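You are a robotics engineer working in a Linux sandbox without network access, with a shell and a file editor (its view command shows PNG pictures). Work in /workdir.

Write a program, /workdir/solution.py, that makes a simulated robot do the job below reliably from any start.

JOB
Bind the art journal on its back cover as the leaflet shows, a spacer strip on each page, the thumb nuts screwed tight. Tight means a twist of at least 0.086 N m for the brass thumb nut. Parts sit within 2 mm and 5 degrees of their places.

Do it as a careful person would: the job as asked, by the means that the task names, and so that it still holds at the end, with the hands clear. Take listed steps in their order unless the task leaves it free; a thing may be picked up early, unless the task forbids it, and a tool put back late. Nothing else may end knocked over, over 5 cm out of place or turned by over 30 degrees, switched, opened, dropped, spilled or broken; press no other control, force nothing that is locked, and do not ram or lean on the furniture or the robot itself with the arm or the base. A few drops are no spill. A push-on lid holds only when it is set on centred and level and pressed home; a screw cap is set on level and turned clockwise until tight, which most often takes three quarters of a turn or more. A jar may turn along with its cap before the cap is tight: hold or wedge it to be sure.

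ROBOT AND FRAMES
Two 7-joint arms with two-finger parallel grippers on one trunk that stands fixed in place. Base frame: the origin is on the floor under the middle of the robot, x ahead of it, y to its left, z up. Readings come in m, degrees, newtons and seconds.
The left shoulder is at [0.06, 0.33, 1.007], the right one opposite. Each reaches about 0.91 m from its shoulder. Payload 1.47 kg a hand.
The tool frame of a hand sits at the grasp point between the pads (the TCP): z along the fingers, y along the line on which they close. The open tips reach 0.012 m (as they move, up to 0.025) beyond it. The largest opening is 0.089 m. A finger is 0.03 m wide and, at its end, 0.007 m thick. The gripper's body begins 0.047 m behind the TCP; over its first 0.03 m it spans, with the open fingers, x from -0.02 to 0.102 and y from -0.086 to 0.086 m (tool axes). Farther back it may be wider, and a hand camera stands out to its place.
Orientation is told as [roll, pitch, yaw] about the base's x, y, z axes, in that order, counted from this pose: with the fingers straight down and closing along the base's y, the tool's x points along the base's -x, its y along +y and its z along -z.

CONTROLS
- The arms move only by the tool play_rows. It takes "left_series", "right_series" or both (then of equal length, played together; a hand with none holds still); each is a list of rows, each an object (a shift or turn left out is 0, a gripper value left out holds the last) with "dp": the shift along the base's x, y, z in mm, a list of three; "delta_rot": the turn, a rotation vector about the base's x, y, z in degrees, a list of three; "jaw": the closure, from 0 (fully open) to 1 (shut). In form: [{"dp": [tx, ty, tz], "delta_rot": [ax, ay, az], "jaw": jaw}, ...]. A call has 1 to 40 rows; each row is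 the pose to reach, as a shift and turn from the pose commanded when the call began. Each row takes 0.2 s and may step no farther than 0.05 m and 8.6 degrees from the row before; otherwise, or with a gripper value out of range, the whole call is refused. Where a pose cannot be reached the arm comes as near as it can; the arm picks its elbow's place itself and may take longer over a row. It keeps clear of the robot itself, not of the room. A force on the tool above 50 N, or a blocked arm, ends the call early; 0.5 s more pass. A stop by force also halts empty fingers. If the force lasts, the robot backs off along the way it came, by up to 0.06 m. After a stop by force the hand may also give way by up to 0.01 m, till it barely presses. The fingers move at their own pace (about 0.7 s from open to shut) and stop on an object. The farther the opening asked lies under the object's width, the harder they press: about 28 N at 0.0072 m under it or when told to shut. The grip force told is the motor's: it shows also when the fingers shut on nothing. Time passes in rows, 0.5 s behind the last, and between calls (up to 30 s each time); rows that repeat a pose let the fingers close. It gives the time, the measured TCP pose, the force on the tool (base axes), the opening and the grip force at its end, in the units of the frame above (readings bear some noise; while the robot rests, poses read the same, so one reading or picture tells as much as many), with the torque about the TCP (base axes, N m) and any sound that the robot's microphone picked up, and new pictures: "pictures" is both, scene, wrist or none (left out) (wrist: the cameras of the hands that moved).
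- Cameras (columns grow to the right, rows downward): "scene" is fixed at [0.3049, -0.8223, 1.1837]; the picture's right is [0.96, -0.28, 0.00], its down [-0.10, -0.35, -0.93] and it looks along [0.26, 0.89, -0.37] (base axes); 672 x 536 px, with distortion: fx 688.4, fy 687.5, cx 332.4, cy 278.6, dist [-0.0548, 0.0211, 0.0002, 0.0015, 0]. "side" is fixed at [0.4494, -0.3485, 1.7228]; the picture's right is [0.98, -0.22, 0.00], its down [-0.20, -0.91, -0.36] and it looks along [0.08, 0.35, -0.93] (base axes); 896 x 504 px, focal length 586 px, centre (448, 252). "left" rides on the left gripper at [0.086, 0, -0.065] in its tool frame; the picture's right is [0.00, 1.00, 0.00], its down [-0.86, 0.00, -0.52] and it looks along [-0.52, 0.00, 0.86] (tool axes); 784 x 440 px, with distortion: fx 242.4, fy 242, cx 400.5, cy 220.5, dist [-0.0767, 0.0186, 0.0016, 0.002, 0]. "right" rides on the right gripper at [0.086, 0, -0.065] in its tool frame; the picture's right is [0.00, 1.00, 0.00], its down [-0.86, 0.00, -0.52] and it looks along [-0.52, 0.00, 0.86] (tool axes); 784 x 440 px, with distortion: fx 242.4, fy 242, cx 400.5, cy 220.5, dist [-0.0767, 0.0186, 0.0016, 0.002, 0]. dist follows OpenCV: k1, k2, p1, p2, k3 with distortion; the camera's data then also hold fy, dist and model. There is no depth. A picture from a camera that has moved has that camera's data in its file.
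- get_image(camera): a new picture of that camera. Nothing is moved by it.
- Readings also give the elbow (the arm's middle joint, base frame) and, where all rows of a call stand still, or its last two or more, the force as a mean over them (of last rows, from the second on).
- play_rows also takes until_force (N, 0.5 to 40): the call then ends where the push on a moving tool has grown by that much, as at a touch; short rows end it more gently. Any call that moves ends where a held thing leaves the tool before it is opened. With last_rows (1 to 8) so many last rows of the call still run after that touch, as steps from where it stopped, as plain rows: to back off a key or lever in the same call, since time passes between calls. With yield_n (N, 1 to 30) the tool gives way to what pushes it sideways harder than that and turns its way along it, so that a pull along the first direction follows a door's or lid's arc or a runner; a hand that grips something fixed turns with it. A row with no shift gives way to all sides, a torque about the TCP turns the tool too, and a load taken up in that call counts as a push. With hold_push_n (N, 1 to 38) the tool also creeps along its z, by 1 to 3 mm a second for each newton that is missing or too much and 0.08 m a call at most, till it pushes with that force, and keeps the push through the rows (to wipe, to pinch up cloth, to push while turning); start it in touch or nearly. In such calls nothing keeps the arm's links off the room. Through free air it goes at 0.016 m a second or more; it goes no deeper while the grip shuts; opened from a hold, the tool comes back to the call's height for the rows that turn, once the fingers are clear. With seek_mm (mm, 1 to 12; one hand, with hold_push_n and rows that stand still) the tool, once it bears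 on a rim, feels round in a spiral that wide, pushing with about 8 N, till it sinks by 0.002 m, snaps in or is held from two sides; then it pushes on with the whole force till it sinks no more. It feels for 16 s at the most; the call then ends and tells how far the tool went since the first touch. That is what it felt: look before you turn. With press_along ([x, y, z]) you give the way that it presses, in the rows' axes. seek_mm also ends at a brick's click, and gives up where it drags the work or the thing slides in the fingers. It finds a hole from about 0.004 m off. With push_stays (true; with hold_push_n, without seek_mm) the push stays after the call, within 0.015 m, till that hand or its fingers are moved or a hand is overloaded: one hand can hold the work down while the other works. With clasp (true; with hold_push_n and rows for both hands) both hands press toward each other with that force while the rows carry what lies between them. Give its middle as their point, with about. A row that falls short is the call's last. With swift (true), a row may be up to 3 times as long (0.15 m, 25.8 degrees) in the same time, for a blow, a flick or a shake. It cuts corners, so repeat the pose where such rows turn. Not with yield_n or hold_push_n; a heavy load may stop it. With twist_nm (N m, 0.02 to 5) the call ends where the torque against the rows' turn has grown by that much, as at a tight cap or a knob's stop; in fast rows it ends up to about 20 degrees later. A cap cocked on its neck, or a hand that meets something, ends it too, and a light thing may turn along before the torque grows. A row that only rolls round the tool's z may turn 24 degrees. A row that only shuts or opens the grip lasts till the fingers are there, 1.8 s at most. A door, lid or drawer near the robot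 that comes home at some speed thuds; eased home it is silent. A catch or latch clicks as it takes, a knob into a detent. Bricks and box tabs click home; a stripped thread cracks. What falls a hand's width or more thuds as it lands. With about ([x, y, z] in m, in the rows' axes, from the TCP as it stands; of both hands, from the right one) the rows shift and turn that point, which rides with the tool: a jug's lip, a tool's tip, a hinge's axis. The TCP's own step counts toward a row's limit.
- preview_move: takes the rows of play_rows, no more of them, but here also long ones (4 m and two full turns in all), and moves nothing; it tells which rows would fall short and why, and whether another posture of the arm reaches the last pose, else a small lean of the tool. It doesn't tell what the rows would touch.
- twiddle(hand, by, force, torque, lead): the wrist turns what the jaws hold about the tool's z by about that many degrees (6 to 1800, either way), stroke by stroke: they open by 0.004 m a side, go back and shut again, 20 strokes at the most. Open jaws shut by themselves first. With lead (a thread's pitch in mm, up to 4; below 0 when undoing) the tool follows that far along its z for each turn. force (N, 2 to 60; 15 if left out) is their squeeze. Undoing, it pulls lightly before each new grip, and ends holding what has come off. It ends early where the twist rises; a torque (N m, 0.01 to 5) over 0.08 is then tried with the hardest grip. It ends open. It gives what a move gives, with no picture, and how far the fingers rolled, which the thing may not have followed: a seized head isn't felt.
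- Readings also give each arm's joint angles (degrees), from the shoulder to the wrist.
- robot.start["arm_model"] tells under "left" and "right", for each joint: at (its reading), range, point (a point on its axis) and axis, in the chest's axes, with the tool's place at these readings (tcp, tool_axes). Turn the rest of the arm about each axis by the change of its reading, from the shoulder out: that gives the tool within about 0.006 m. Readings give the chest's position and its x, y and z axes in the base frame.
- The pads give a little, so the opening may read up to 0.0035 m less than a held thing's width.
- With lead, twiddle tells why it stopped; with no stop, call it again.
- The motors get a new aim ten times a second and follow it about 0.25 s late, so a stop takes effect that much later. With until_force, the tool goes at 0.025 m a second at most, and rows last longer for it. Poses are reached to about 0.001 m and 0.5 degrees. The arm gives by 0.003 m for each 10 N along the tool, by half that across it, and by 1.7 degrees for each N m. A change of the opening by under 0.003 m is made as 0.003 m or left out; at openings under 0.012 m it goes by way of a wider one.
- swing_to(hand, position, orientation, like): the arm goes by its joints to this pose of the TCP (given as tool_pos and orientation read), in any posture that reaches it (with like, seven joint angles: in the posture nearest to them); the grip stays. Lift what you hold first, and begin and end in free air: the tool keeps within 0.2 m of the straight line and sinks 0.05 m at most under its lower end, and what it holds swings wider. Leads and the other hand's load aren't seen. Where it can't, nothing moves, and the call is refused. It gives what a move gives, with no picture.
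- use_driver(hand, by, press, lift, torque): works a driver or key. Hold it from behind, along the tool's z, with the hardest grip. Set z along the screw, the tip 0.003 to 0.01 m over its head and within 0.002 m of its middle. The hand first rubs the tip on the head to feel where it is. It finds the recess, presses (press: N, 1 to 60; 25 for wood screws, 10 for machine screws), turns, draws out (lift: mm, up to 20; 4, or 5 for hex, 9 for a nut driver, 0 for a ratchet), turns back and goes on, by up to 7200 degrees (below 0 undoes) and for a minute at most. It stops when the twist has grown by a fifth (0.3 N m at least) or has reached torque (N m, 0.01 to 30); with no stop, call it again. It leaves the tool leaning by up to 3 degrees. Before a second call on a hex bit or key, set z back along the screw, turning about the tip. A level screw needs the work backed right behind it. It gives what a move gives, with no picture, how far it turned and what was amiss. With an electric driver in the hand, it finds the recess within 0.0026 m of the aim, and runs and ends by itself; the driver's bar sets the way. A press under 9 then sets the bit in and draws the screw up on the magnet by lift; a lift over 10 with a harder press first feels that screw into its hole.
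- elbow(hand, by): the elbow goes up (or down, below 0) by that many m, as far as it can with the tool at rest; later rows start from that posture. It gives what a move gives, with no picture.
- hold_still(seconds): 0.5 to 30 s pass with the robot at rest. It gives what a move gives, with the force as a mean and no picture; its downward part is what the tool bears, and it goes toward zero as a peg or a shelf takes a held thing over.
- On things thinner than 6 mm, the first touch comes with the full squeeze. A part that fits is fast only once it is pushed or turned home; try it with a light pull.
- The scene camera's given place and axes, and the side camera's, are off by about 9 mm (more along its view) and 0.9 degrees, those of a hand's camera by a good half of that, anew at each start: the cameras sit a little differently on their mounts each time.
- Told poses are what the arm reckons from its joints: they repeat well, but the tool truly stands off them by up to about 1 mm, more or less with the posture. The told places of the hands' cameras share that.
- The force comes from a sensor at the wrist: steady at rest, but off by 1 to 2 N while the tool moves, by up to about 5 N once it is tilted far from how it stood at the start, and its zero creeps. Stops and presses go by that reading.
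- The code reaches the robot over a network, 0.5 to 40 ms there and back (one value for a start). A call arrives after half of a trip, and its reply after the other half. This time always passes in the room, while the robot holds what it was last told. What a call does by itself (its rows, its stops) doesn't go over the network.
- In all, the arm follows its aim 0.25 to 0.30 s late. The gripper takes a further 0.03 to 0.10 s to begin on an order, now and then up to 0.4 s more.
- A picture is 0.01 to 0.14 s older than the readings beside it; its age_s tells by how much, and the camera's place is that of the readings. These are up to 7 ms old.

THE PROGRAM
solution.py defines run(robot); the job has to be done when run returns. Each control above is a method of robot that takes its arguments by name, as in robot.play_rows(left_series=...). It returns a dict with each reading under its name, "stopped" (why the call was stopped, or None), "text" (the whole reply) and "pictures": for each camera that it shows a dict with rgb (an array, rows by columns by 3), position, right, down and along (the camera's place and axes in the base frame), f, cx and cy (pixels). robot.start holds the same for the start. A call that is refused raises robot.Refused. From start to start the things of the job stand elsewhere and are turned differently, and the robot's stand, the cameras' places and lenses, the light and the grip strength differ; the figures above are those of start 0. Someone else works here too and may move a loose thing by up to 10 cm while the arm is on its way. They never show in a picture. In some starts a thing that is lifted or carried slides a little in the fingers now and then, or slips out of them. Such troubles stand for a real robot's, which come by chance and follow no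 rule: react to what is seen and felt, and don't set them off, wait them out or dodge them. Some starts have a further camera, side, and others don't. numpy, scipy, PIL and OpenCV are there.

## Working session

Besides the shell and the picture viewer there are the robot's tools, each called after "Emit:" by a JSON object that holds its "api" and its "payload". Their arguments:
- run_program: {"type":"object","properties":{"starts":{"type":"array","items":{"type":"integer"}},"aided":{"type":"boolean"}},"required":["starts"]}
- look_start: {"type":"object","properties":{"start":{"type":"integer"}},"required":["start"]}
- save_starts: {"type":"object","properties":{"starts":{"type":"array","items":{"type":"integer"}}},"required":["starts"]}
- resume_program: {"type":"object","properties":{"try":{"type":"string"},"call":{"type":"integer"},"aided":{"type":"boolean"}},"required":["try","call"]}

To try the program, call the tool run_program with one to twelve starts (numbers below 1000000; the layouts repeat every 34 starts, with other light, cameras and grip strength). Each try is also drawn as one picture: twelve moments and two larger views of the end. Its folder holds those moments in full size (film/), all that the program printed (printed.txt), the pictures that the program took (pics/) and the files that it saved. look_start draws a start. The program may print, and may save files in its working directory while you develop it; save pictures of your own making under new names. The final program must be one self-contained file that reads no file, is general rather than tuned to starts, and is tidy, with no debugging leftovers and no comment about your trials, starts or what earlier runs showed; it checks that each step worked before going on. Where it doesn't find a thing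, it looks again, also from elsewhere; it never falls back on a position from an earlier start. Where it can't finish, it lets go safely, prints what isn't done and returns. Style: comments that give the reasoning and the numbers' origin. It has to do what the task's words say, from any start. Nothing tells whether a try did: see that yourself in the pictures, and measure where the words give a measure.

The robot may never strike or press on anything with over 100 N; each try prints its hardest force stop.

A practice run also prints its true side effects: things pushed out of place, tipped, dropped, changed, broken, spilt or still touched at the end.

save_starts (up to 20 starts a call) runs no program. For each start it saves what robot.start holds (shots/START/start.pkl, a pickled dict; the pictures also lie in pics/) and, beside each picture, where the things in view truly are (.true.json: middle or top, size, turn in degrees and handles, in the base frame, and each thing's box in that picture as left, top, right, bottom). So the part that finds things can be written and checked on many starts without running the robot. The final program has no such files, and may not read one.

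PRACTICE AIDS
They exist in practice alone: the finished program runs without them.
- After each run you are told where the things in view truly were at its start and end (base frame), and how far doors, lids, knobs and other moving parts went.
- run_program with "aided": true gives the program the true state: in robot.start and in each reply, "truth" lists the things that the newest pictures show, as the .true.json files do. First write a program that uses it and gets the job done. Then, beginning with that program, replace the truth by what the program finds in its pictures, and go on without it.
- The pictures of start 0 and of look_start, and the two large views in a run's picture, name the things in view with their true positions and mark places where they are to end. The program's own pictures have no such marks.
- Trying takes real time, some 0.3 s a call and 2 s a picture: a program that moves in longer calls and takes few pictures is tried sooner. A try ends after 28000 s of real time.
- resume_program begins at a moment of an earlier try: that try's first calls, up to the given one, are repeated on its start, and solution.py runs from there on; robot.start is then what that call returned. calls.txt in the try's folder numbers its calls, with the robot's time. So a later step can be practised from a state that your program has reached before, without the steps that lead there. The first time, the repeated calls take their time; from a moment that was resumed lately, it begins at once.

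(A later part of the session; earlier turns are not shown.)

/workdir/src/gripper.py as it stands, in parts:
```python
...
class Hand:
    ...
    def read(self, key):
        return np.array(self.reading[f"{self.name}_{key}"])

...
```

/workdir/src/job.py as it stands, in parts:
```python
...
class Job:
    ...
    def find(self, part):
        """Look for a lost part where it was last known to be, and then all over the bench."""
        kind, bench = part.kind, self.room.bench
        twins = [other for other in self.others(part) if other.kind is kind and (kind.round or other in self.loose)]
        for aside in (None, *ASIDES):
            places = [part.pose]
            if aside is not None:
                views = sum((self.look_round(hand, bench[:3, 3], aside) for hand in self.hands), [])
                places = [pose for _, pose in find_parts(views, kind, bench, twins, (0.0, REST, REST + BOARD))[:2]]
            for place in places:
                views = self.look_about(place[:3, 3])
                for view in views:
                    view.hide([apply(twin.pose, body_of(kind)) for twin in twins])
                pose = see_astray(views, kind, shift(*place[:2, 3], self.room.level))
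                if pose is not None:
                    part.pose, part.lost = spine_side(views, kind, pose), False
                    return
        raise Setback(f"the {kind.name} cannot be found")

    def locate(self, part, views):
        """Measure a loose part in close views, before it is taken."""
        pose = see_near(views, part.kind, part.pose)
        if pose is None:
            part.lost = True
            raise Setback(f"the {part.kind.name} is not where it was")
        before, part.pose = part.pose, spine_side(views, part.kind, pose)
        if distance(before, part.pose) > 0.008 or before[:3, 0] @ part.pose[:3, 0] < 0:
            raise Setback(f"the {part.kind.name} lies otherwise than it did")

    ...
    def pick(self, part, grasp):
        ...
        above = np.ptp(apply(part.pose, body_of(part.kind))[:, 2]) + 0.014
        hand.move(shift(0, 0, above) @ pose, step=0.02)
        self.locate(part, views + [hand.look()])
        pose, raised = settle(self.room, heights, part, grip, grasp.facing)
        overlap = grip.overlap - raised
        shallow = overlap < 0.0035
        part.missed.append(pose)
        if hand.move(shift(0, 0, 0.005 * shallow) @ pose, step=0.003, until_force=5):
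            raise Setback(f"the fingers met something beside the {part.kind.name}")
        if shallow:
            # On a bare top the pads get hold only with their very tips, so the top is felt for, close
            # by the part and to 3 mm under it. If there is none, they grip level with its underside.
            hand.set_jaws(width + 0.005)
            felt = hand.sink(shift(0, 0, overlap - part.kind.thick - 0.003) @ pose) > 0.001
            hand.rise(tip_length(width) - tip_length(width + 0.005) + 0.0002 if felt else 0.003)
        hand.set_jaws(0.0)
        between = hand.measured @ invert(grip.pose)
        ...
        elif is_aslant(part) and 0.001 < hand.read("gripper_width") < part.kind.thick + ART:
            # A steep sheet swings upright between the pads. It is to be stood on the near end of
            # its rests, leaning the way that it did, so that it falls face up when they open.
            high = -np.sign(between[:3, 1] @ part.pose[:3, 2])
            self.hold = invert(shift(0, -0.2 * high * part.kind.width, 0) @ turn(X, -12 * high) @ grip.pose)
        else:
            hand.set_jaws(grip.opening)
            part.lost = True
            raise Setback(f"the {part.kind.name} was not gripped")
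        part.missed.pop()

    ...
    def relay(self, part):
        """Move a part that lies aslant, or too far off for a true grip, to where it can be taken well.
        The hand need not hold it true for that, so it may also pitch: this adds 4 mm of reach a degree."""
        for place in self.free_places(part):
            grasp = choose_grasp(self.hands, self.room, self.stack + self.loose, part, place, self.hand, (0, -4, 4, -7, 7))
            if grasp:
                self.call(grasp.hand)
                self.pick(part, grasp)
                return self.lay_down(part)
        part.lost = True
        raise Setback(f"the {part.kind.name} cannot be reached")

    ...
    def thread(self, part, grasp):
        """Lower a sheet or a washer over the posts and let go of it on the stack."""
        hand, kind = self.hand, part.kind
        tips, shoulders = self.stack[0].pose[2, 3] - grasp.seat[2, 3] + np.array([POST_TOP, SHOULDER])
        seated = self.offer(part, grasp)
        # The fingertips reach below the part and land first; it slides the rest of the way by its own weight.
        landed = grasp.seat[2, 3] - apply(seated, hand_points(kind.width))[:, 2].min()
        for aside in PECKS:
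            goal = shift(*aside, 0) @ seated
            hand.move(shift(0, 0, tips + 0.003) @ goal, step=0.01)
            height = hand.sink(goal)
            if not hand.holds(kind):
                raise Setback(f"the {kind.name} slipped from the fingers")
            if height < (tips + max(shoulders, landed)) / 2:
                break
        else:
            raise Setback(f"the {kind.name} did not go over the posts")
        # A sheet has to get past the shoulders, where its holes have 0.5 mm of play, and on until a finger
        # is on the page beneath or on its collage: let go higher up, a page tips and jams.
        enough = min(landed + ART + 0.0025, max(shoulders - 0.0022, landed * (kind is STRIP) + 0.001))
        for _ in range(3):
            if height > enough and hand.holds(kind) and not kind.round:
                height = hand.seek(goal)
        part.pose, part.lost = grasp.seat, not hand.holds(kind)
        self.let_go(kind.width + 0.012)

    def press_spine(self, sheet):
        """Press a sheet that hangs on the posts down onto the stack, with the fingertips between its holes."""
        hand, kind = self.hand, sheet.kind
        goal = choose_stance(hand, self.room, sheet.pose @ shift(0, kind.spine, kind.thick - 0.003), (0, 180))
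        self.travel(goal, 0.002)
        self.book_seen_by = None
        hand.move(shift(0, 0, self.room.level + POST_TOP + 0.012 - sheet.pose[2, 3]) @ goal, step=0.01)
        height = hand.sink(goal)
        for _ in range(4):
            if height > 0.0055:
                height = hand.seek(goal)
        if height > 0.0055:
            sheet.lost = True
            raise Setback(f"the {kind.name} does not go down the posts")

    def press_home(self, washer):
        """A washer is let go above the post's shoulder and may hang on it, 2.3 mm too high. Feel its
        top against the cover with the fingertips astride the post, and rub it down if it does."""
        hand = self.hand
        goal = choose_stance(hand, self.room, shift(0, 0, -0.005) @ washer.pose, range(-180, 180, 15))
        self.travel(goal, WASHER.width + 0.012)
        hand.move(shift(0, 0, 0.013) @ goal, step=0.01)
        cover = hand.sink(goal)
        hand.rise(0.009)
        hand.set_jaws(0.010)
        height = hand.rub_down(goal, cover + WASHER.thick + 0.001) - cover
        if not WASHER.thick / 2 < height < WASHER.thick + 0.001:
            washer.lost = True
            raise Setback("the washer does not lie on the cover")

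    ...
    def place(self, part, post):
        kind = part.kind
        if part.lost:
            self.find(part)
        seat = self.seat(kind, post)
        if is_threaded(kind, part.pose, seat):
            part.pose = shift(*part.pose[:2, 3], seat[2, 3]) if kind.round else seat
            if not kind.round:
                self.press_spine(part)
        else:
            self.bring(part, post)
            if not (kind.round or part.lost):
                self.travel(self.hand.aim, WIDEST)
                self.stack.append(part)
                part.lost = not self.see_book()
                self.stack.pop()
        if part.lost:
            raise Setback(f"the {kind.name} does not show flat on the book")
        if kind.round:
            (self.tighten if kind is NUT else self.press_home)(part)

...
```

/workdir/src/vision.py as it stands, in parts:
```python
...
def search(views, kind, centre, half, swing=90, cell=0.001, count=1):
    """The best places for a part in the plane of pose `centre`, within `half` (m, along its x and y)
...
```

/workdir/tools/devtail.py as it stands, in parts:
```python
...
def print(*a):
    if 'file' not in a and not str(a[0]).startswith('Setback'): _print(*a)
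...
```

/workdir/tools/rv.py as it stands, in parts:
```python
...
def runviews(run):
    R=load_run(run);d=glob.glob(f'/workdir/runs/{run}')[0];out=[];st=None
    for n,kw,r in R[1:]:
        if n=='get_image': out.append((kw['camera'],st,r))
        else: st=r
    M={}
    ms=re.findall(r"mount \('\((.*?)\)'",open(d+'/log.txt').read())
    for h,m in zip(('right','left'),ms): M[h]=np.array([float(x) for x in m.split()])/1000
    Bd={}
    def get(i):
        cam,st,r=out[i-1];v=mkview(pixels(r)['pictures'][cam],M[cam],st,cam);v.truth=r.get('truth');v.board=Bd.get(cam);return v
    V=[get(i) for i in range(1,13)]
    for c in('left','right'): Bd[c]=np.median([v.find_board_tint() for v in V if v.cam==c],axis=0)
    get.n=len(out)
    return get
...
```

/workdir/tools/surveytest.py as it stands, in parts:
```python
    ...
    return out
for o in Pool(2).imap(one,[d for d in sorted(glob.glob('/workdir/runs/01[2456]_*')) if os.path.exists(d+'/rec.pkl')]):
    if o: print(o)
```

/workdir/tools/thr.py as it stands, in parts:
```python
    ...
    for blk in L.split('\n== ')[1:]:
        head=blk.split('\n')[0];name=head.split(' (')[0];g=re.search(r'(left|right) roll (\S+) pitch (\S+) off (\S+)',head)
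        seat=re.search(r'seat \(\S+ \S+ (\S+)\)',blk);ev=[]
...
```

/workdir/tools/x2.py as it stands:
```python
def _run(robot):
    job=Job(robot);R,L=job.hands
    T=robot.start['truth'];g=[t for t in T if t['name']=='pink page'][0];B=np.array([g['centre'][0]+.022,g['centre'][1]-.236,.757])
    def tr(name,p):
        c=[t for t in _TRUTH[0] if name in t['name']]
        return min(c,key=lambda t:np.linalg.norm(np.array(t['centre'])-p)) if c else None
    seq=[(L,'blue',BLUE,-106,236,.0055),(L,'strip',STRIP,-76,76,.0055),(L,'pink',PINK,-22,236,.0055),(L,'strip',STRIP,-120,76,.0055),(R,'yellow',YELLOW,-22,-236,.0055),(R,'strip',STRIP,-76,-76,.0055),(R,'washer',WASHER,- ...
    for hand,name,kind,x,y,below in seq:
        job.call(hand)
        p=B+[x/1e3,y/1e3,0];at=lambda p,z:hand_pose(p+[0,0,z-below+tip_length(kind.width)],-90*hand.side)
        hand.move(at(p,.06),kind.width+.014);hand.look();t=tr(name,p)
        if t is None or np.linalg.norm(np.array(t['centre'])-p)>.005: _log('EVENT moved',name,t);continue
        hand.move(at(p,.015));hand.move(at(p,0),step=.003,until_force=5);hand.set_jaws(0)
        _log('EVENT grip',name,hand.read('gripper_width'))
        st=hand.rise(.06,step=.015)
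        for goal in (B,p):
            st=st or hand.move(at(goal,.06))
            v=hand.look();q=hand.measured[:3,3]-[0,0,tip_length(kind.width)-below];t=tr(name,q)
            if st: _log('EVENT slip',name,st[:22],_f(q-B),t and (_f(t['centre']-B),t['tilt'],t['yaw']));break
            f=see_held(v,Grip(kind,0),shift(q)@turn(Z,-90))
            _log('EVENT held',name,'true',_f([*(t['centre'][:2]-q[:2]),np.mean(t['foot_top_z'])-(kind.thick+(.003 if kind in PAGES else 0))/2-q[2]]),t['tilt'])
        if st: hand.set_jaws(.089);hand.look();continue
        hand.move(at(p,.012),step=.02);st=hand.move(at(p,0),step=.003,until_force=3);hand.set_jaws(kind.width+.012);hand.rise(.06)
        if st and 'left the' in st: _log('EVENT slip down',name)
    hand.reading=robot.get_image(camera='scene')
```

Emit:
{"api": "run_program", "payload": {"starts": [5,11,22,2,16,7], "aided": true}}

```text
start 5: the program ran to its end; ended at 1664 s after 944 calls; force stops 0; side effects: none; picture: runs/016_start5/film.png
truly, at the start (base frame, m): blue page middle [0.592, 0.111, 0.76], turned -90.0 degrees; spacer strip middle [0.578, -0.049, 0.758], turned -90.0 degrees; yellow page middle [0.676, -0.361, 0.76], turned -90.0 degrees; spacer strip middle [0.578, -0.201, 0.758], turned -90.0 degrees; green page middle [0.76, 0.111, 0.76], turned -90.0 degrees; spacer strip middle [0.622, -0.049, 0.758], turned -90.0 degrees; pink page middle [0.676, 0.111, 0.76], turned -90.0 degrees; spacer strip middle [0.622, -0.201, 0.758], turned -90.0 degrees; front cover middle [0.76, -0.361, 0.758], turned -90.0 degrees; cream washer middle [0.592, -0.33, 0.758], turned -90.0 degrees; cream washer middle [0.592, -0.39, 0.758], turned -90.0 degrees; brass thumb nut middle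 [0.547, -0.154, 0.746], turned -91.0 degrees; brass thumb nut middle [0.769, -0.147, 0.755], turned -82.0 degrees; letter y block middle [0.641, -0.503, 0.762], turned -90.0 degrees; letter k block middle [0.641, -0.551, 0.762], turned -90.0 degrees; letter e block middle [0.696, -0.503, 0.762], turned -90.0 degrees
truly, at the end (base frame, m): blue page middle [0.698, -0.126, 0.763], turned -90.0 degrees; spacer strip middle [0.717, -0.125, 0.764], turned -90.0 degrees; yellow page middle [0.698, -0.125, 0.768], turned -90.0 degrees; spacer strip middle [0.646, -0.172, 0.75], turned -90.0 degrees; green page middle [0.704, 0.113, 0.758], turned -90.0 degrees; spacer strip middle [0.717, -0.126, 0.769], turned -90.0 degrees; pink page middle [0.679, 0.111, 0.762], turned -89.0 degrees; spacer strip middle [0.718, -0.126, 0.772], turned -90.0 degrees; front cover middle [0.681, -0.143, 0.772], turned -90.0 degrees; cream washer middle [0.717, -0.167, 0.775], turned -91.0 degrees; cream washer middle [0.718, -0.083, 0.775], turned -90.0 degrees; brass thumb nut middle [0.717, -0.167, 0.798], turned 28.0 degrees; brass thumb nut middle [0.717, -0.083, 0.794], turned -76.0 degrees; letter y block middle [0.641, -0.503, 0.762], turned -90.0 degrees; letter k block middle [0.641, -0.551, 0.762], turned -90.0 degrees; letter u block middle [0.641, -0.599, 0.762], turned -90.0 degrees

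start 11: the program ran to its end; ended at 2500 s after 1665 calls; force stops 0; side effects: none; picture: runs/016_start11/film.png
truly, at the start (base frame, m): blue page middle [0.642, 0.261, 0.76], turned -90.0 degrees; spacer strip middle [0.628, 0.101, 0.758], turned -90.0 degrees; yellow page middle [0.726, -0.211, 0.76], turned -90.0 degrees; spacer strip middle [0.628, -0.051, 0.758], turned -90.0 degrees; green page middle [0.81, 0.261, 0.76], turned -90.0 degrees; spacer strip middle [0.672, 0.101, 0.758], turned -90.0 degrees; pink page middle [0.726, 0.261, 0.76], turned -90.0 degrees; spacer strip middle [0.672, -0.051, 0.758], turned -90.0 degrees; front cover middle [0.81, -0.211, 0.758], turned -90.0 degrees; cream washer middle [0.642, -0.18, 0.758], turned -90.0 degrees; cream washer middle [0.642, -0.24, 0.758], turned -90.0 degrees; brass thumb nut middle [0.627, -0.147, 0.755], turned -18.0 degrees; brass thumb nut middle [0.704, 0.146, 0.755], turned -48.0 degrees; binding board middle [0.726, 0.025, 0.75], turned -90.0 degrees; letter y block middle [0.691, -0.353, 0.762], turned -90.0 degrees; back cover middle [0.748, 0.025, 0.776], turned -90.0 degrees
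truly, at the end (base frame, m): blue page middle [0.667, 0.262, 0.758], turned -91.0 degrees; spacer strip middle [0.769, 0.025, 0.764], turned -91.0 degrees; yellow page middle [0.749, 0.025, 0.765], turned -91.0 degrees; spacer strip middle [0.631, -0.048, 0.758], turned -91.0 degrees; green page middle [0.824, 0.258, 0.76], turned -91.0 degrees; spacer strip middle [0.628, 0.101, 0.758], turned -90.0 degrees; pink page middle [0.728, 0.048, 0.765], turned -90.0 degrees; spacer strip middle [0.673, -0.05, 0.758], turned -90.0 degrees; front cover middle [0.726, -0.21, 0.758], turned -90.0 degrees; cream washer middle [0.728, -0.031, 0.763], turned -79.0 degrees; cream washer middle [0.788, -0.017, 0.765], turned -150.0 degrees; brass thumb nut middle [0.821, 0.065, 0.755], turned 138.0 degrees; brass thumb nut middle [0.785, 0.015, 0.773], turned 28.0 degrees; letter y block middle [0.691, -0.353, 0.762], turned -90.0 degrees; letter e block middle [0.746, -0.353, 0.762], turned -90.0 degrees; letter k block middle [0.691, -0.401, 0.762], turned -90.0 degrees
time up

start 22: the program ran to its end; ended at 2516 s after 1606 calls; force stops 0; side effects: none; picture: runs/016_start22/film.png
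truly, at the start (base frame, m): blue page middle [0.542, 0.311, 0.76], turned -90.0 degrees; spacer strip middle [0.528, 0.151, 0.758], turned -90.0 degrees; yellow page middle [0.626, -0.161, 0.76], turned -90.0 degrees; spacer strip middle [0.528, -0.001, 0.758], turned -90.0 degrees; green page middle [0.71, 0.311, 0.76], turned -90.0 degrees; spacer strip middle [0.572, 0.151, 0.758], turned -90.0 degrees; pink page middle [0.626, 0.311, 0.76], turned -90.0 degrees; spacer strip middle [0.572, -0.001, 0.758], turned -90.0 degrees; front cover middle [0.71, -0.161, 0.758], turned -90.0 degrees; cream washer middle [0.542, -0.13, 0.758], turned -90.0 degrees; cream washer middle [0.542, -0.19, 0.758], turned -90.0 degrees; brass thumb nut middle [0.611, 0.184, 0.755], turned -21.0 degrees; brass thumb nut middle [0.723, -0.01, 0.755], turned -10.0 degrees; letter y block middle [0.591, -0.303, 0.762], turned -90.0 degrees; back cover middle [0.648, 0.075, 0.776], turned -90.0 degrees; binding board middle [0.626, 0.075, 0.75], turned -90.0 degrees
truly, at the end (base frame, m): blue page middle [0.644, 0.092, 0.763], turned -81.0 degrees; spacer strip middle [0.662, 0.076, 0.764], turned -90.0 degrees; yellow page middle [0.642, 0.076, 0.768], turned -91.0 degrees; spacer strip middle [0.66, 0.076, 0.775], turned -91.0 degrees; green page middle [0.684, 0.311, 0.761], turned -89.0 degrees; spacer strip middle [0.66, 0.077, 0.772], turned -91.0 degrees; pink page middle [0.634, 0.309, 0.76], turned -90.0 degrees; spacer strip middle [0.66, 0.075, 0.769], turned -91.0 degrees; front cover middle [0.627, 0.078, 0.774], turned -92.0 degrees; cream washer middle [0.552, -0.132, 0.758], turned -90.0 degrees; cream washer middle [0.619, 0.033, 0.775], turned -20.0 degrees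; brass thumb nut middle [0.619, 0.182, 0.755], turned -21.0 degrees; brass thumb nut middle [0.732, -0.012, 0.755], turned -9.0 degrees; back cover middle [0.657, 0.073, 0.776], turned -90.0 degrees; binding board middle [0.635, 0.073, 0.75], turned -90.0 degrees; journal leaflet middle [0.827, 0.075, 0.883], turned -90.0 degrees
time up

start 2: the program ran to its end; ended at 1977 s after 1237 calls; force stops 0; side effects: none; picture: runs/016_start2/film.png
truly, at the start (base frame, m): blue page middle [0.542, 0.261, 0.76], turned -90.0 degrees; spacer strip middle [0.528, 0.101, 0.758], turned -90.0 degrees; yellow page middle [0.626, -0.211, 0.76], turned -90.0 degrees; spacer strip middle [0.528, -0.051, 0.758], turned -90.0 degrees; green page middle [0.71, 0.261, 0.76], turned -90.0 degrees; spacer strip middle [0.572, 0.101, 0.758], turned -90.0 degrees; pink page middle [0.626, 0.261, 0.76], turned -90.0 degrees; spacer strip middle [0.572, -0.051, 0.758], turned -90.0 degrees; front cover middle [0.71, -0.211, 0.758], turned -90.0 degrees; cream washer middle [0.542, -0.18, 0.758], turned -90.0 degrees; cream washer middle [0.542, -0.24, 0.758], turned -90.0 degrees; brass thumb nut middle [0.686, 0.139, 0.755], turned -41.0 degrees; brass thumb nut middle [0.799, -0.252, 0.746], turned -128.0 degrees; letter y block middle [0.591, -0.353, 0.762], turned -90.0 degrees; letter k block middle [0.591, -0.401, 0.762], turned -90.0 degrees; letter e block middle [0.646, -0.353, 0.762], turned -90.0 degrees
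truly, at the end (base frame, m): blue page middle [0.648, 0.025, 0.763], turned -91.0 degrees; spacer strip middle [0.668, 0.025, 0.764], turned -90.0 degrees; yellow page middle [0.672, -0.116, 0.752], turned -93.0 degrees; spacer strip middle [0.668, 0.025, 0.767], turned -90.0 degrees; green page middle [0.648, 0.025, 0.77], turned -90.0 degrees; spacer strip middle [0.667, 0.024, 0.773], turned -90.0 degrees; pink page middle [0.648, 0.025, 0.775], turned -90.0 degrees; spacer strip middle [0.601, -0.017, 0.75], turned -94.0 degrees; front cover middle [0.649, 0.024, 0.779], turned -90.0 degrees; cream washer middle [0.667, -0.017, 0.782], turned -120.0 degrees; cream washer middle [0.635, -0.012, 0.782], turned 93.0 degrees; brass thumb nut middle [0.668, 0.066, 0.794], turned -15.0 degrees; brass thumb nut middle [0.667, -0.018, 0.798], turned -169.0 degrees; letter u block middle [0.591, -0.449, 0.762], turned -90.0 degrees; letter k block middle [0.591, -0.401, 0.762], turned -90.0 degrees; letter s block middle [0.646, -0.449, 0.762], turned -90.0 degrees

start 16: the program ran to its end; ended at 2501 s after 1362 calls; force stops 0; side effects: aj nut1 is still touched; picture: runs/016_start16/film.png
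truly, at the start (base frame, m): blue page middle [0.592, 0.261, 0.76], turned -90.0 degrees; spacer strip middle [0.578, 0.101, 0.758], turned -90.0 degrees; yellow page middle [0.676, -0.211, 0.76], turned -90.0 degrees; spacer strip middle [0.578, -0.051, 0.758], turned -90.0 degrees; green page middle [0.76, 0.261, 0.76], turned -90.0 degrees; spacer strip middle [0.622, 0.101, 0.758], turned -90.0 degrees; pink page middle [0.676, 0.261, 0.76], turned -90.0 degrees; spacer strip middle [0.622, -0.051, 0.758], turned -90.0 degrees; front cover middle [0.76, -0.211, 0.758], turned -90.0 degrees; cream washer middle [0.592, -0.18, 0.758], turned -90.0 degrees; cream washer middle [0.592, -0.24, 0.758], turned -90.0 degrees; brass thumb nut middle [0.734, -0.069, 0.755], turned 151.0 degrees; brass thumb nut middle [0.585, -0.31, 0.746], turned 88.0 degrees; letter y block middle [0.641, -0.353, 0.762], turned -90.0 degrees; letter k block middle [0.641, -0.401, 0.762], turned -90.0 degrees; letter e block middle [0.696, -0.353, 0.762], turned -90.0 degrees
truly, at the end (base frame, m): blue page middle [0.699, 0.025, 0.763], turned -90.0 degrees; spacer strip middle [0.718, 0.025, 0.764], turned -90.0 degrees; yellow page middle [0.699, 0.025, 0.768], turned -90.0 degrees; spacer strip middle [0.654, -0.002, 0.753], turned -97.0 degrees; green page middle [0.698, 0.025, 0.773], turned -90.0 degrees; spacer strip middle [0.652, 0.069, 0.75], turned -89.0 degrees; pink page middle [0.699, 0.025, 0.778], turned -90.0 degrees; spacer strip middle [0.622, -0.051, 0.758], turned -90.0 degrees; front cover middle [0.7, 0.025, 0.782], turned -90.0 degrees; cream washer middle [0.718, 0.067, 0.78], turned -90.0 degrees; cream washer middle [0.718, -0.017, 0.78], turned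 -149.0 degrees; brass thumb nut middle [0.734, -0.069, 0.755], turned 151.0 degrees; brass thumb nut middle [0.716, 0.067, 0.801], turned 75.0 degrees; back cover middle [0.699, 0.025, 0.776], turned -90.0 degrees; binding board middle [0.676, 0.025, 0.75], turned -90.0 degrees; journal leaflet middle [0.869, 0.025, 0.883], turned -90.0 degrees
time up

start 7: the program ran to its end; ended at 1852 s after 1155 calls; force stops 0; side effects: none; picture: runs/016_start7/film.png
truly, at the start (base frame, m): blue page middle [0.542, 0.111, 0.76], turned -90.0 degrees; spacer strip middle [0.528, -0.049, 0.758], turned -90.0 degrees; yellow page middle [0.626, -0.361, 0.76], turned -90.0 degrees; spacer strip middle [0.528, -0.201, 0.758], turned -90.0 degrees; green page middle [0.71, 0.111, 0.76], turned -90.0 degrees; spacer strip middle [0.572, -0.049, 0.758], turned -90.0 degrees; pink page middle [0.626, 0.111, 0.76], turned -90.0 degrees; spacer strip middle [0.572, -0.201, 0.758], turned -90.0 degrees; front cover middle [0.71, -0.361, 0.758], turned -90.0 degrees; cream washer middle [0.542, -0.33, 0.758], turned -90.0 degrees; cream washer middle [0.542, -0.39, 0.758], turned -90.0 degrees; brass thumb nut middle [0.683, 0.006, 0.755], turned -77.0 degrees; brass thumb nut middle [0.642, -0.213, 0.755], turned -115.0 degrees; back cover middle [0.648, -0.125, 0.776], turned -90.0 degrees; binding board middle [0.626, -0.125, 0.75], turned -90.0 degrees; journal leaflet middle [0.819, -0.125, 0.883], turned -90.0 degrees
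truly, at the end (base frame, m): blue page middle [0.653, -0.124, 0.763], turned -90.0 degrees; spacer strip middle [0.605, -0.087, 0.75], turned -89.0 degrees; yellow page middle [0.542, 0.11, 0.76], turned 90.0 degrees; spacer strip middle [0.672, -0.124, 0.764], turned -89.0 degrees; green page middle [0.652, -0.124, 0.77], turned -90.0 degrees; spacer strip middle [0.672, -0.124, 0.776], turned -90.0 degrees; pink page middle [0.653, -0.124, 0.775], turned -90.0 degrees; spacer strip middle [0.672, -0.125, 0.767], turned -90.0 degrees; front cover middle [0.653, -0.124, 0.779], turned -90.0 degrees; cream washer middle [0.672, -0.166, 0.782], turned -85.0 degrees; cream washer middle [0.671, -0.083, 0.782], turned -90.0 degrees; brass thumb nut middle [0.672, -0.083, 0.794], turned -41.0 degrees; brass thumb nut middle [0.672, -0.167, 0.798], turned -81.0 degrees; letter y block middle [0.591, -0.503, 0.762], turned -90.0 degrees; letter k block middle [0.591, -0.551, 0.762], turned -90.0 degrees; letter u block middle [0.591, -0.599, 0.762], turned -90.0 degrees
```

```bash
cd /workdir
cat > tools/ev.py <<'E'
"""ev.py 016s5 [from-part-index to-index]: one line per attempt"""
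import sys,re,glob
d=glob.glob('/workdir/runs/'+sys.argv[1].replace('s','_start'))[0];L=open(d+'/log.txt').read().split('\n');B=None;line='';pic=0;out=[];n=0
lo,hi=(int(sys.argv[2]),int(sys.argv[3])) if len(sys.argv)>2 else (0,99)
SH={'was not gripped':'NOGRIP','met something':'MET','cannot be reached':'NOREACH','not where it was':'NOTTHERE','lies otherwise':'OTHERWISE','cannot be found':'NOTFOUND','left the':'SLIP','held thing':'SLIP','slipped':'SLIP','not show flat':'NOTFLAT','not go over':'NOPOSTS','brought':'NOTYET','not go down':'NODOWN','not lie on':'WASHERBAD'}
for l in L:
    m=re.match(r'  #\d+ pic (\d+)',l)
    if m: pic=int(m.group(1))
    m=re.search(r'book True \((\S+) (\S+)',l)
    if m and B is None: B=float(m.group(1)),float(m.group(2))
    if l.startswith('DROP'): line+=' DROP'+'/'.join(l.split()[-2:])
    elif 'ASTRAY' in l:
        m=re.search(r'\((\S+) (\S+) (\S+)\) yaw (\S+) tip \((\S+) (\S+)\)(?: TRUE \((\S+) (\S+)\) z \((\S+) (\S+)\) yaw (\S+) tilt (\S+))?',l)
        if not m: line+=' [none]'
        else:
            g=m.groups();line+=' [p%d %.0f %.0f z%.0f t%.0f,%.0f'%(pic,float(g[0])-B[0],float(g[1])-B[1],float(g[2])-700,float(g[4]),float(g[5]))
            if g[6]:
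                e=((float(g[0])-float(g[6]))**2+(float(g[1])-float(g[7]))**2)**.5;line+=' T%s%s-%s t%s'%('ERR%.0f '%e if e>2.5 else '',g[8][1:],g[9][1:],g[11])
            line+=']'
    elif l.startswith('=='):
        m=re.search(r'(left|right) roll (\S+) pitch (\S+) off (\S+)',l)
        if m: line+=' %s%s%s'%(m.group(1)[0].upper(),m.group(2),'' if m.group(3) in('0','-0') else 'p'+m.group(3))
        elif not line.endswith('-'): line+=' -'
    elif 'LAID' in l: line+=' LAID'+'?'*('True' in l)
    elif 'SEEK' in l: line+=' sk'
    elif 'PRESSED' in l: line+=' PRESSED'
    elif 'book False' in l: line+=' bookX'
    elif 'SETBACK' in l and 'dropped' not in l: line+=' '+next((v for k,v in SH.items() if k in l),l[11:60])+';'
    elif l.startswith(('DONE','GAVE','TIME','END','Traceback')):
        n+=1
        if lo<=n<=hi and line: print(n,l[:11].replace('DONE ','').replace('GAVE UP','XX'),':',line)
        line=''
E
for s in 5 2 7; do echo "--- $s"; python3 tools/ev.py 016s$s; done
```

```text
--- 5
1 blue p :  R0 DROP7/13 [p19 -46 108 z60 t0,0 T59-66 t0] L24 sk
2 spacer :  R0
3 yellow :  R0 DROP14/14 [p38 2 -0 z80 t3,23 T64-98 t24] PRESSED
4 XX spa :  R0 DROP3/8 [p45 -52 -47 z50 t-0,-0 T49-52 t180] - NOREACH; [p48 -52 -47 z50 t0,-0 T49-52 t180] - NOREACH; [p51 -52 -47 z51 t-0,-0 T49-52 t180] - NOREACH; [p54 -52 -47 z51 t-0,-0 T49-52 t180] - NOREACH; [p57 -52 -47 z50 t-0,-0 T49-52 t180] - NOREACH; [p60 -52 -47 z50 t0,-0 T49-52 t180] - NOREACH;
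5 XX gre :  L28 DROP3/17 [p67 4 237 z56 t-0,-16 T49-70 t16] - NOREACH; [p70 4 237 z56 t-0,-16 T49-70 t16] - NOREACH; [p73 4 237 z56 t-0,-17 T49-70 t16] - NOREACH; [p76 4 237 z56 t-0,-16 T49-70 t16] - NOREACH; [p79 4 237 z56 t-0,-16 T49-70 t16] - NOREACH; [p82 4 237 z56 t-0,-16 T49-70 t16] - NOREACH;
6 spacer :  R0
7 XX pin :  - NOREACH; [p92 -21 235 z60 t-0,-9 T53-70 t11] - NOREACH; [none] [p110 -21 235 z59 t-0,-13 T53-70 t11] - NOREACH; [p113 -21 235 z59 t-0,-12 T53-70 t11] - NOREACH; [p116 -21 235 z59 t-0,-12 T53-70 t11] - NOREACH; [p119 -37 238 z50 t11,-54 TERR17 53-70 t11] - NOREACH; [none] [none] [p152 -21 235 z59 t-0,-11 T53-70 t11] - NOREACH;
8 spacer :  R0
9 XX fro :  R0 DROP14/17 [p162 -18 -17 z73 t0,8 T69-77 t5] - NOREACH; [p165 -18 -17 z72 t0,5 T69-77 t5] - NOREACH; [p168 -18 -17 z74 t-0,7 T69-77 t5] - NOREACH; [p171 -18 -17 z74 t-0,8 T69-77 t5] - NOREACH; [p174 -18 -17 z74 t-0,8 T69-77 t5] - NOREACH; [p177 -18 -17 z74 t0,8 T69-77 t5] - NOREACH;
10 washer :  R0 DROP11/11 [p184 19 -41 z78 t-0,-0 T73-80 t11] WASHERBAD; [p187 19 -41 z75 t-0,-0 T74-77 t0]
11 washer :  R0 DROP17/17 [p194 19 42 z76 t-0,-0 T74-77 t0]
12 thumb  :  R0 DROP15/15 [p201 19 -42 z94 t0,-0 T92-04 t0]
13 thumb  :  R-4 bookX [none] SLIP; DROP6/8 [p211 73 -15 z50 t0,0 T49-61 t0] R-4 bookX [none] DROP1/4 [p221 57 -0 z51 t0,0 T49-61 t0] R-4 bookX [none]
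--- 2
1 blue p :  L0 DROP14/18 [p19 -16 57 z61 t0,0 T60-65 t0] L0 LAID L0
2 spacer :  L0 DROP7/8 [p33 2 10 z66 t0,-0 T62-69 t15] L0 NOGRIP; [p38 8 10 z63 t-1,-0 T62-65 t0] L0 LAID L0 sk
3 XX yel :  R0 DROP6/14 [p54 -18 -138 z49 t0,-1 T49-54 t0] R0 NOGRIP; [p61 -18 -138 z50 t0,1 T49-54 t0] R0 NOGRIP; [p66 -5 -137 z50 t0,1 T49-54 t0] R0 NOGRIP; [p71 -4 -137 z49 t0,-1 T49-54 t0] R0 NOGRIP; [p76 4 -137 z50 t-0,-1 T49-54 t0] R0 NOGRIP; [p81 16 -137 z50 t-0,-1 T49-54 t0] R0 NOGRIP;
4 spacer :  R0
5 green  :  L0 DROP6/17 [p95 -11 197 z62 t-0,-5 T58-69 t5] R32 LAID L0 OTHERWISE; L0 sk sk sk bookX NOTFLAT; [p108 2 1 z80 t-1,23 T67-96 t23] PRESSED
6 spacer :  L0 sk sk sk
7 pink p :  L0 DROP10/14 [p120 -18 60 z69 t-10,-6 T55-86 t11] L12 LAID L0 bookX [p127 1 0 z67 t-0,4 T65-75 t5]
8 XX spa :  L0 DROP3/7 [p137 -47 -42 z49 t-0,0 T49-52 t180] - NOREACH; [p140 -47 -42 z49 t-0,0 T49-52 t180] - NOREACH; [p143 -48 -42 z49 t-1,0 T49-52 t180] - NOREACH; [p146 -48 -42 z49 t-1,0 T49-52 t180] - NOREACH; [p149 -47 -42 z49 t-0,0 T49-52 t180] - NOREACH; [p152 -47 -42 z49 t-0,0 T49-52 t180] - NOREACH;
9 front  :  R0 DROP11/17 [p159 -17 -96 z68 t-12,10 T49-86 t14] L8 LAID L0 SLIP; [p168 -11 235 z58 t0,1 T57-60 t0] L0
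10 washer :  L0 DROP6/11 [p180 -35 -116 z49 t-0,-0 T49-52 t0] R8
11 XX was :  R4 DROP9/17 [p192 6 -102 z52 t-0,0 TERR42 49-56 t10] R4 NOGRIP; [p199 -35 -95 z51 t-0,-0 T49-56 t10] R16 SLIP; [p204 10 -102 z53 t0,0 TERR61 80-83 t1] R4 NOGRIP; [p211 12 -104 z52 t0,0 TERR62 80-83 t1] R4 NOGRIP; [p216 12 -105 z52 t0,0 TERR63 80-83 t1] R4 NOGRIP; [p221 12 -107 z53 t0,0 TERR65 80-83 t1] R4 NOGRIP;
12 thumb  :  R-12 DROP11/49 [p228 -50 -277 z49 t-0,0 T49-61 t0] R0 DROP5/13 [p235 -22 -181 z49 t0,0 T49-61 t0] R0 NOGRIP; [p242 -119 -189 z49 t-0,-0 T49-61 t0] R0
13 thumb  :  L0 DROP1/4 [p252 33 94 z49 t0,-0 T49-61 t0] L0 DROP4/4 [p259 19 42 z93 t-0,-0 T92-04 t0]
--- 7
1 blue p :  R0 DROP13/13 [p19 2 0 z79 t-2,22 T65-96 t23] PRESSED
2 spacer :  R0
3 XX yel :  R0 DROP11/14 [p31 -18 -37 z67 t-0,1 T65-71 t0] R4 NOGRIP; [p36 -12 -37 z67 t-0,1 T65-71 t0] R0 NOGRIP; [p41 -10 -40 z67 t0,-1 T65-71 t0] R-12 LAID R0 bookX [p48 -11 0 z62 t-0,7 TERR16 60-65 t0] NOPOSTS; LAID R0 bookX [p56 -11 1 z62 t-0,8 TERR16 60-65 t0] NOPOSTS; LAID R0 bookX [none] NOPOSTS; LAID R0 bookX [p72 -11 1 z62 t-0,7 TERR16 60-65 t0] NOPOSTS; LAID
4 spacer :  R0 bookX [p80 -11 1 z62 t-0,7 TERR16 60-65 t0] NOPOSTS; LAID R0 bookX [none] NOPOSTS; LAID R0 bookX [p96 -11 1 z62 t0,-6 TERR16 60-65 t0] NOPOSTS; LAID R0 bookX [p104 -11 1 z62 t-0,8 TERR16 60-65 t0] NOPOSTS; LAID R0
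5 green  :  L12 DROP19/19 [p121 5 1 z67 t0,4 T65-75 t5] PRESSED
6 XX spa :  R0 SLIP; R0 DROP4/8 [p128 -43 38 z50 t0,0 T49-52 t0] - NOREACH; [p131 -43 38 z50 t0,0 T49-52 t0] - NOREACH; [p134 -43 38 z50 t-0,0 T49-52 t0] - NOREACH; [p137 -43 38 z50 t0,0 T49-52 t0] - NOREACH; [p140 -43 38 z50 t-0,0 T49-52 t0] - NOREACH;
7 pink p :  R0 DROP3/12 [p147 -13 177 z55 t-5,1 T49-66 t5] L4 LAID R0 sk sk sk
8 XX spa :  R0 sk sk sk bookX NOTFLAT; [p164 24 1 z88 t-0,-0 T87-90 t0] sk sk sk sk NODOWN; SLIP; [p167 24 2 z88 t-0,0 T87-90 t1] sk sk sk sk NODOWN; SLIP; [p170 24 2 z88 t-0,-0 T87-90 t0] sk sk sk sk NODOWN; SLIP;
9 front  :  R0 DROP13/19 [p177 -14 -76 z70 t-16,6 T49-91 t16] R0 LAID R0 OTHERWISE; R0 sk sk sk
10 washer :  R0 DROP11/11 [p192 25 -41 z82 t-0,-0 T80-83 t1]
11 washer :  R0 DROP17/17 [p199 24 42 z82 t-0,0 T80-83 t1]
12 thumb  :  R0 DROP4/4 [p206 25 -41 z93 t-0,0 T92-04 t0]
13 thumb  :  R0 DROP5/5 [p213 24 43 z93 t-0,-0 T92-04 t0]
```

```bash
cd /workdir; wc -l src/*.py; ls runs | tail -30
```

```text
  137 src/camera.py
   77 src/geometry.py
  185 src/gripper.py
    9 src/head.py
  499 src/job.py
   34 src/kit.py
  149 src/plan.py
   79 src/room.py
   78 src/survey.py
  253 src/vision.py
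 1500 total
012_start1
012_start19
012_start22
012_start5
012_start6
013_start0
013_start19
013_start5
014_start0
014_start11
014_start17
014_start19
014_start22
014_start23
014_start31
014_start5
014_start6
014_start8
015_start11
015_start17
015_start22
015_start5
015_start6
015_start8
016_start11
016_start16
016_start2
016_start22
016_start5
016_start7
```

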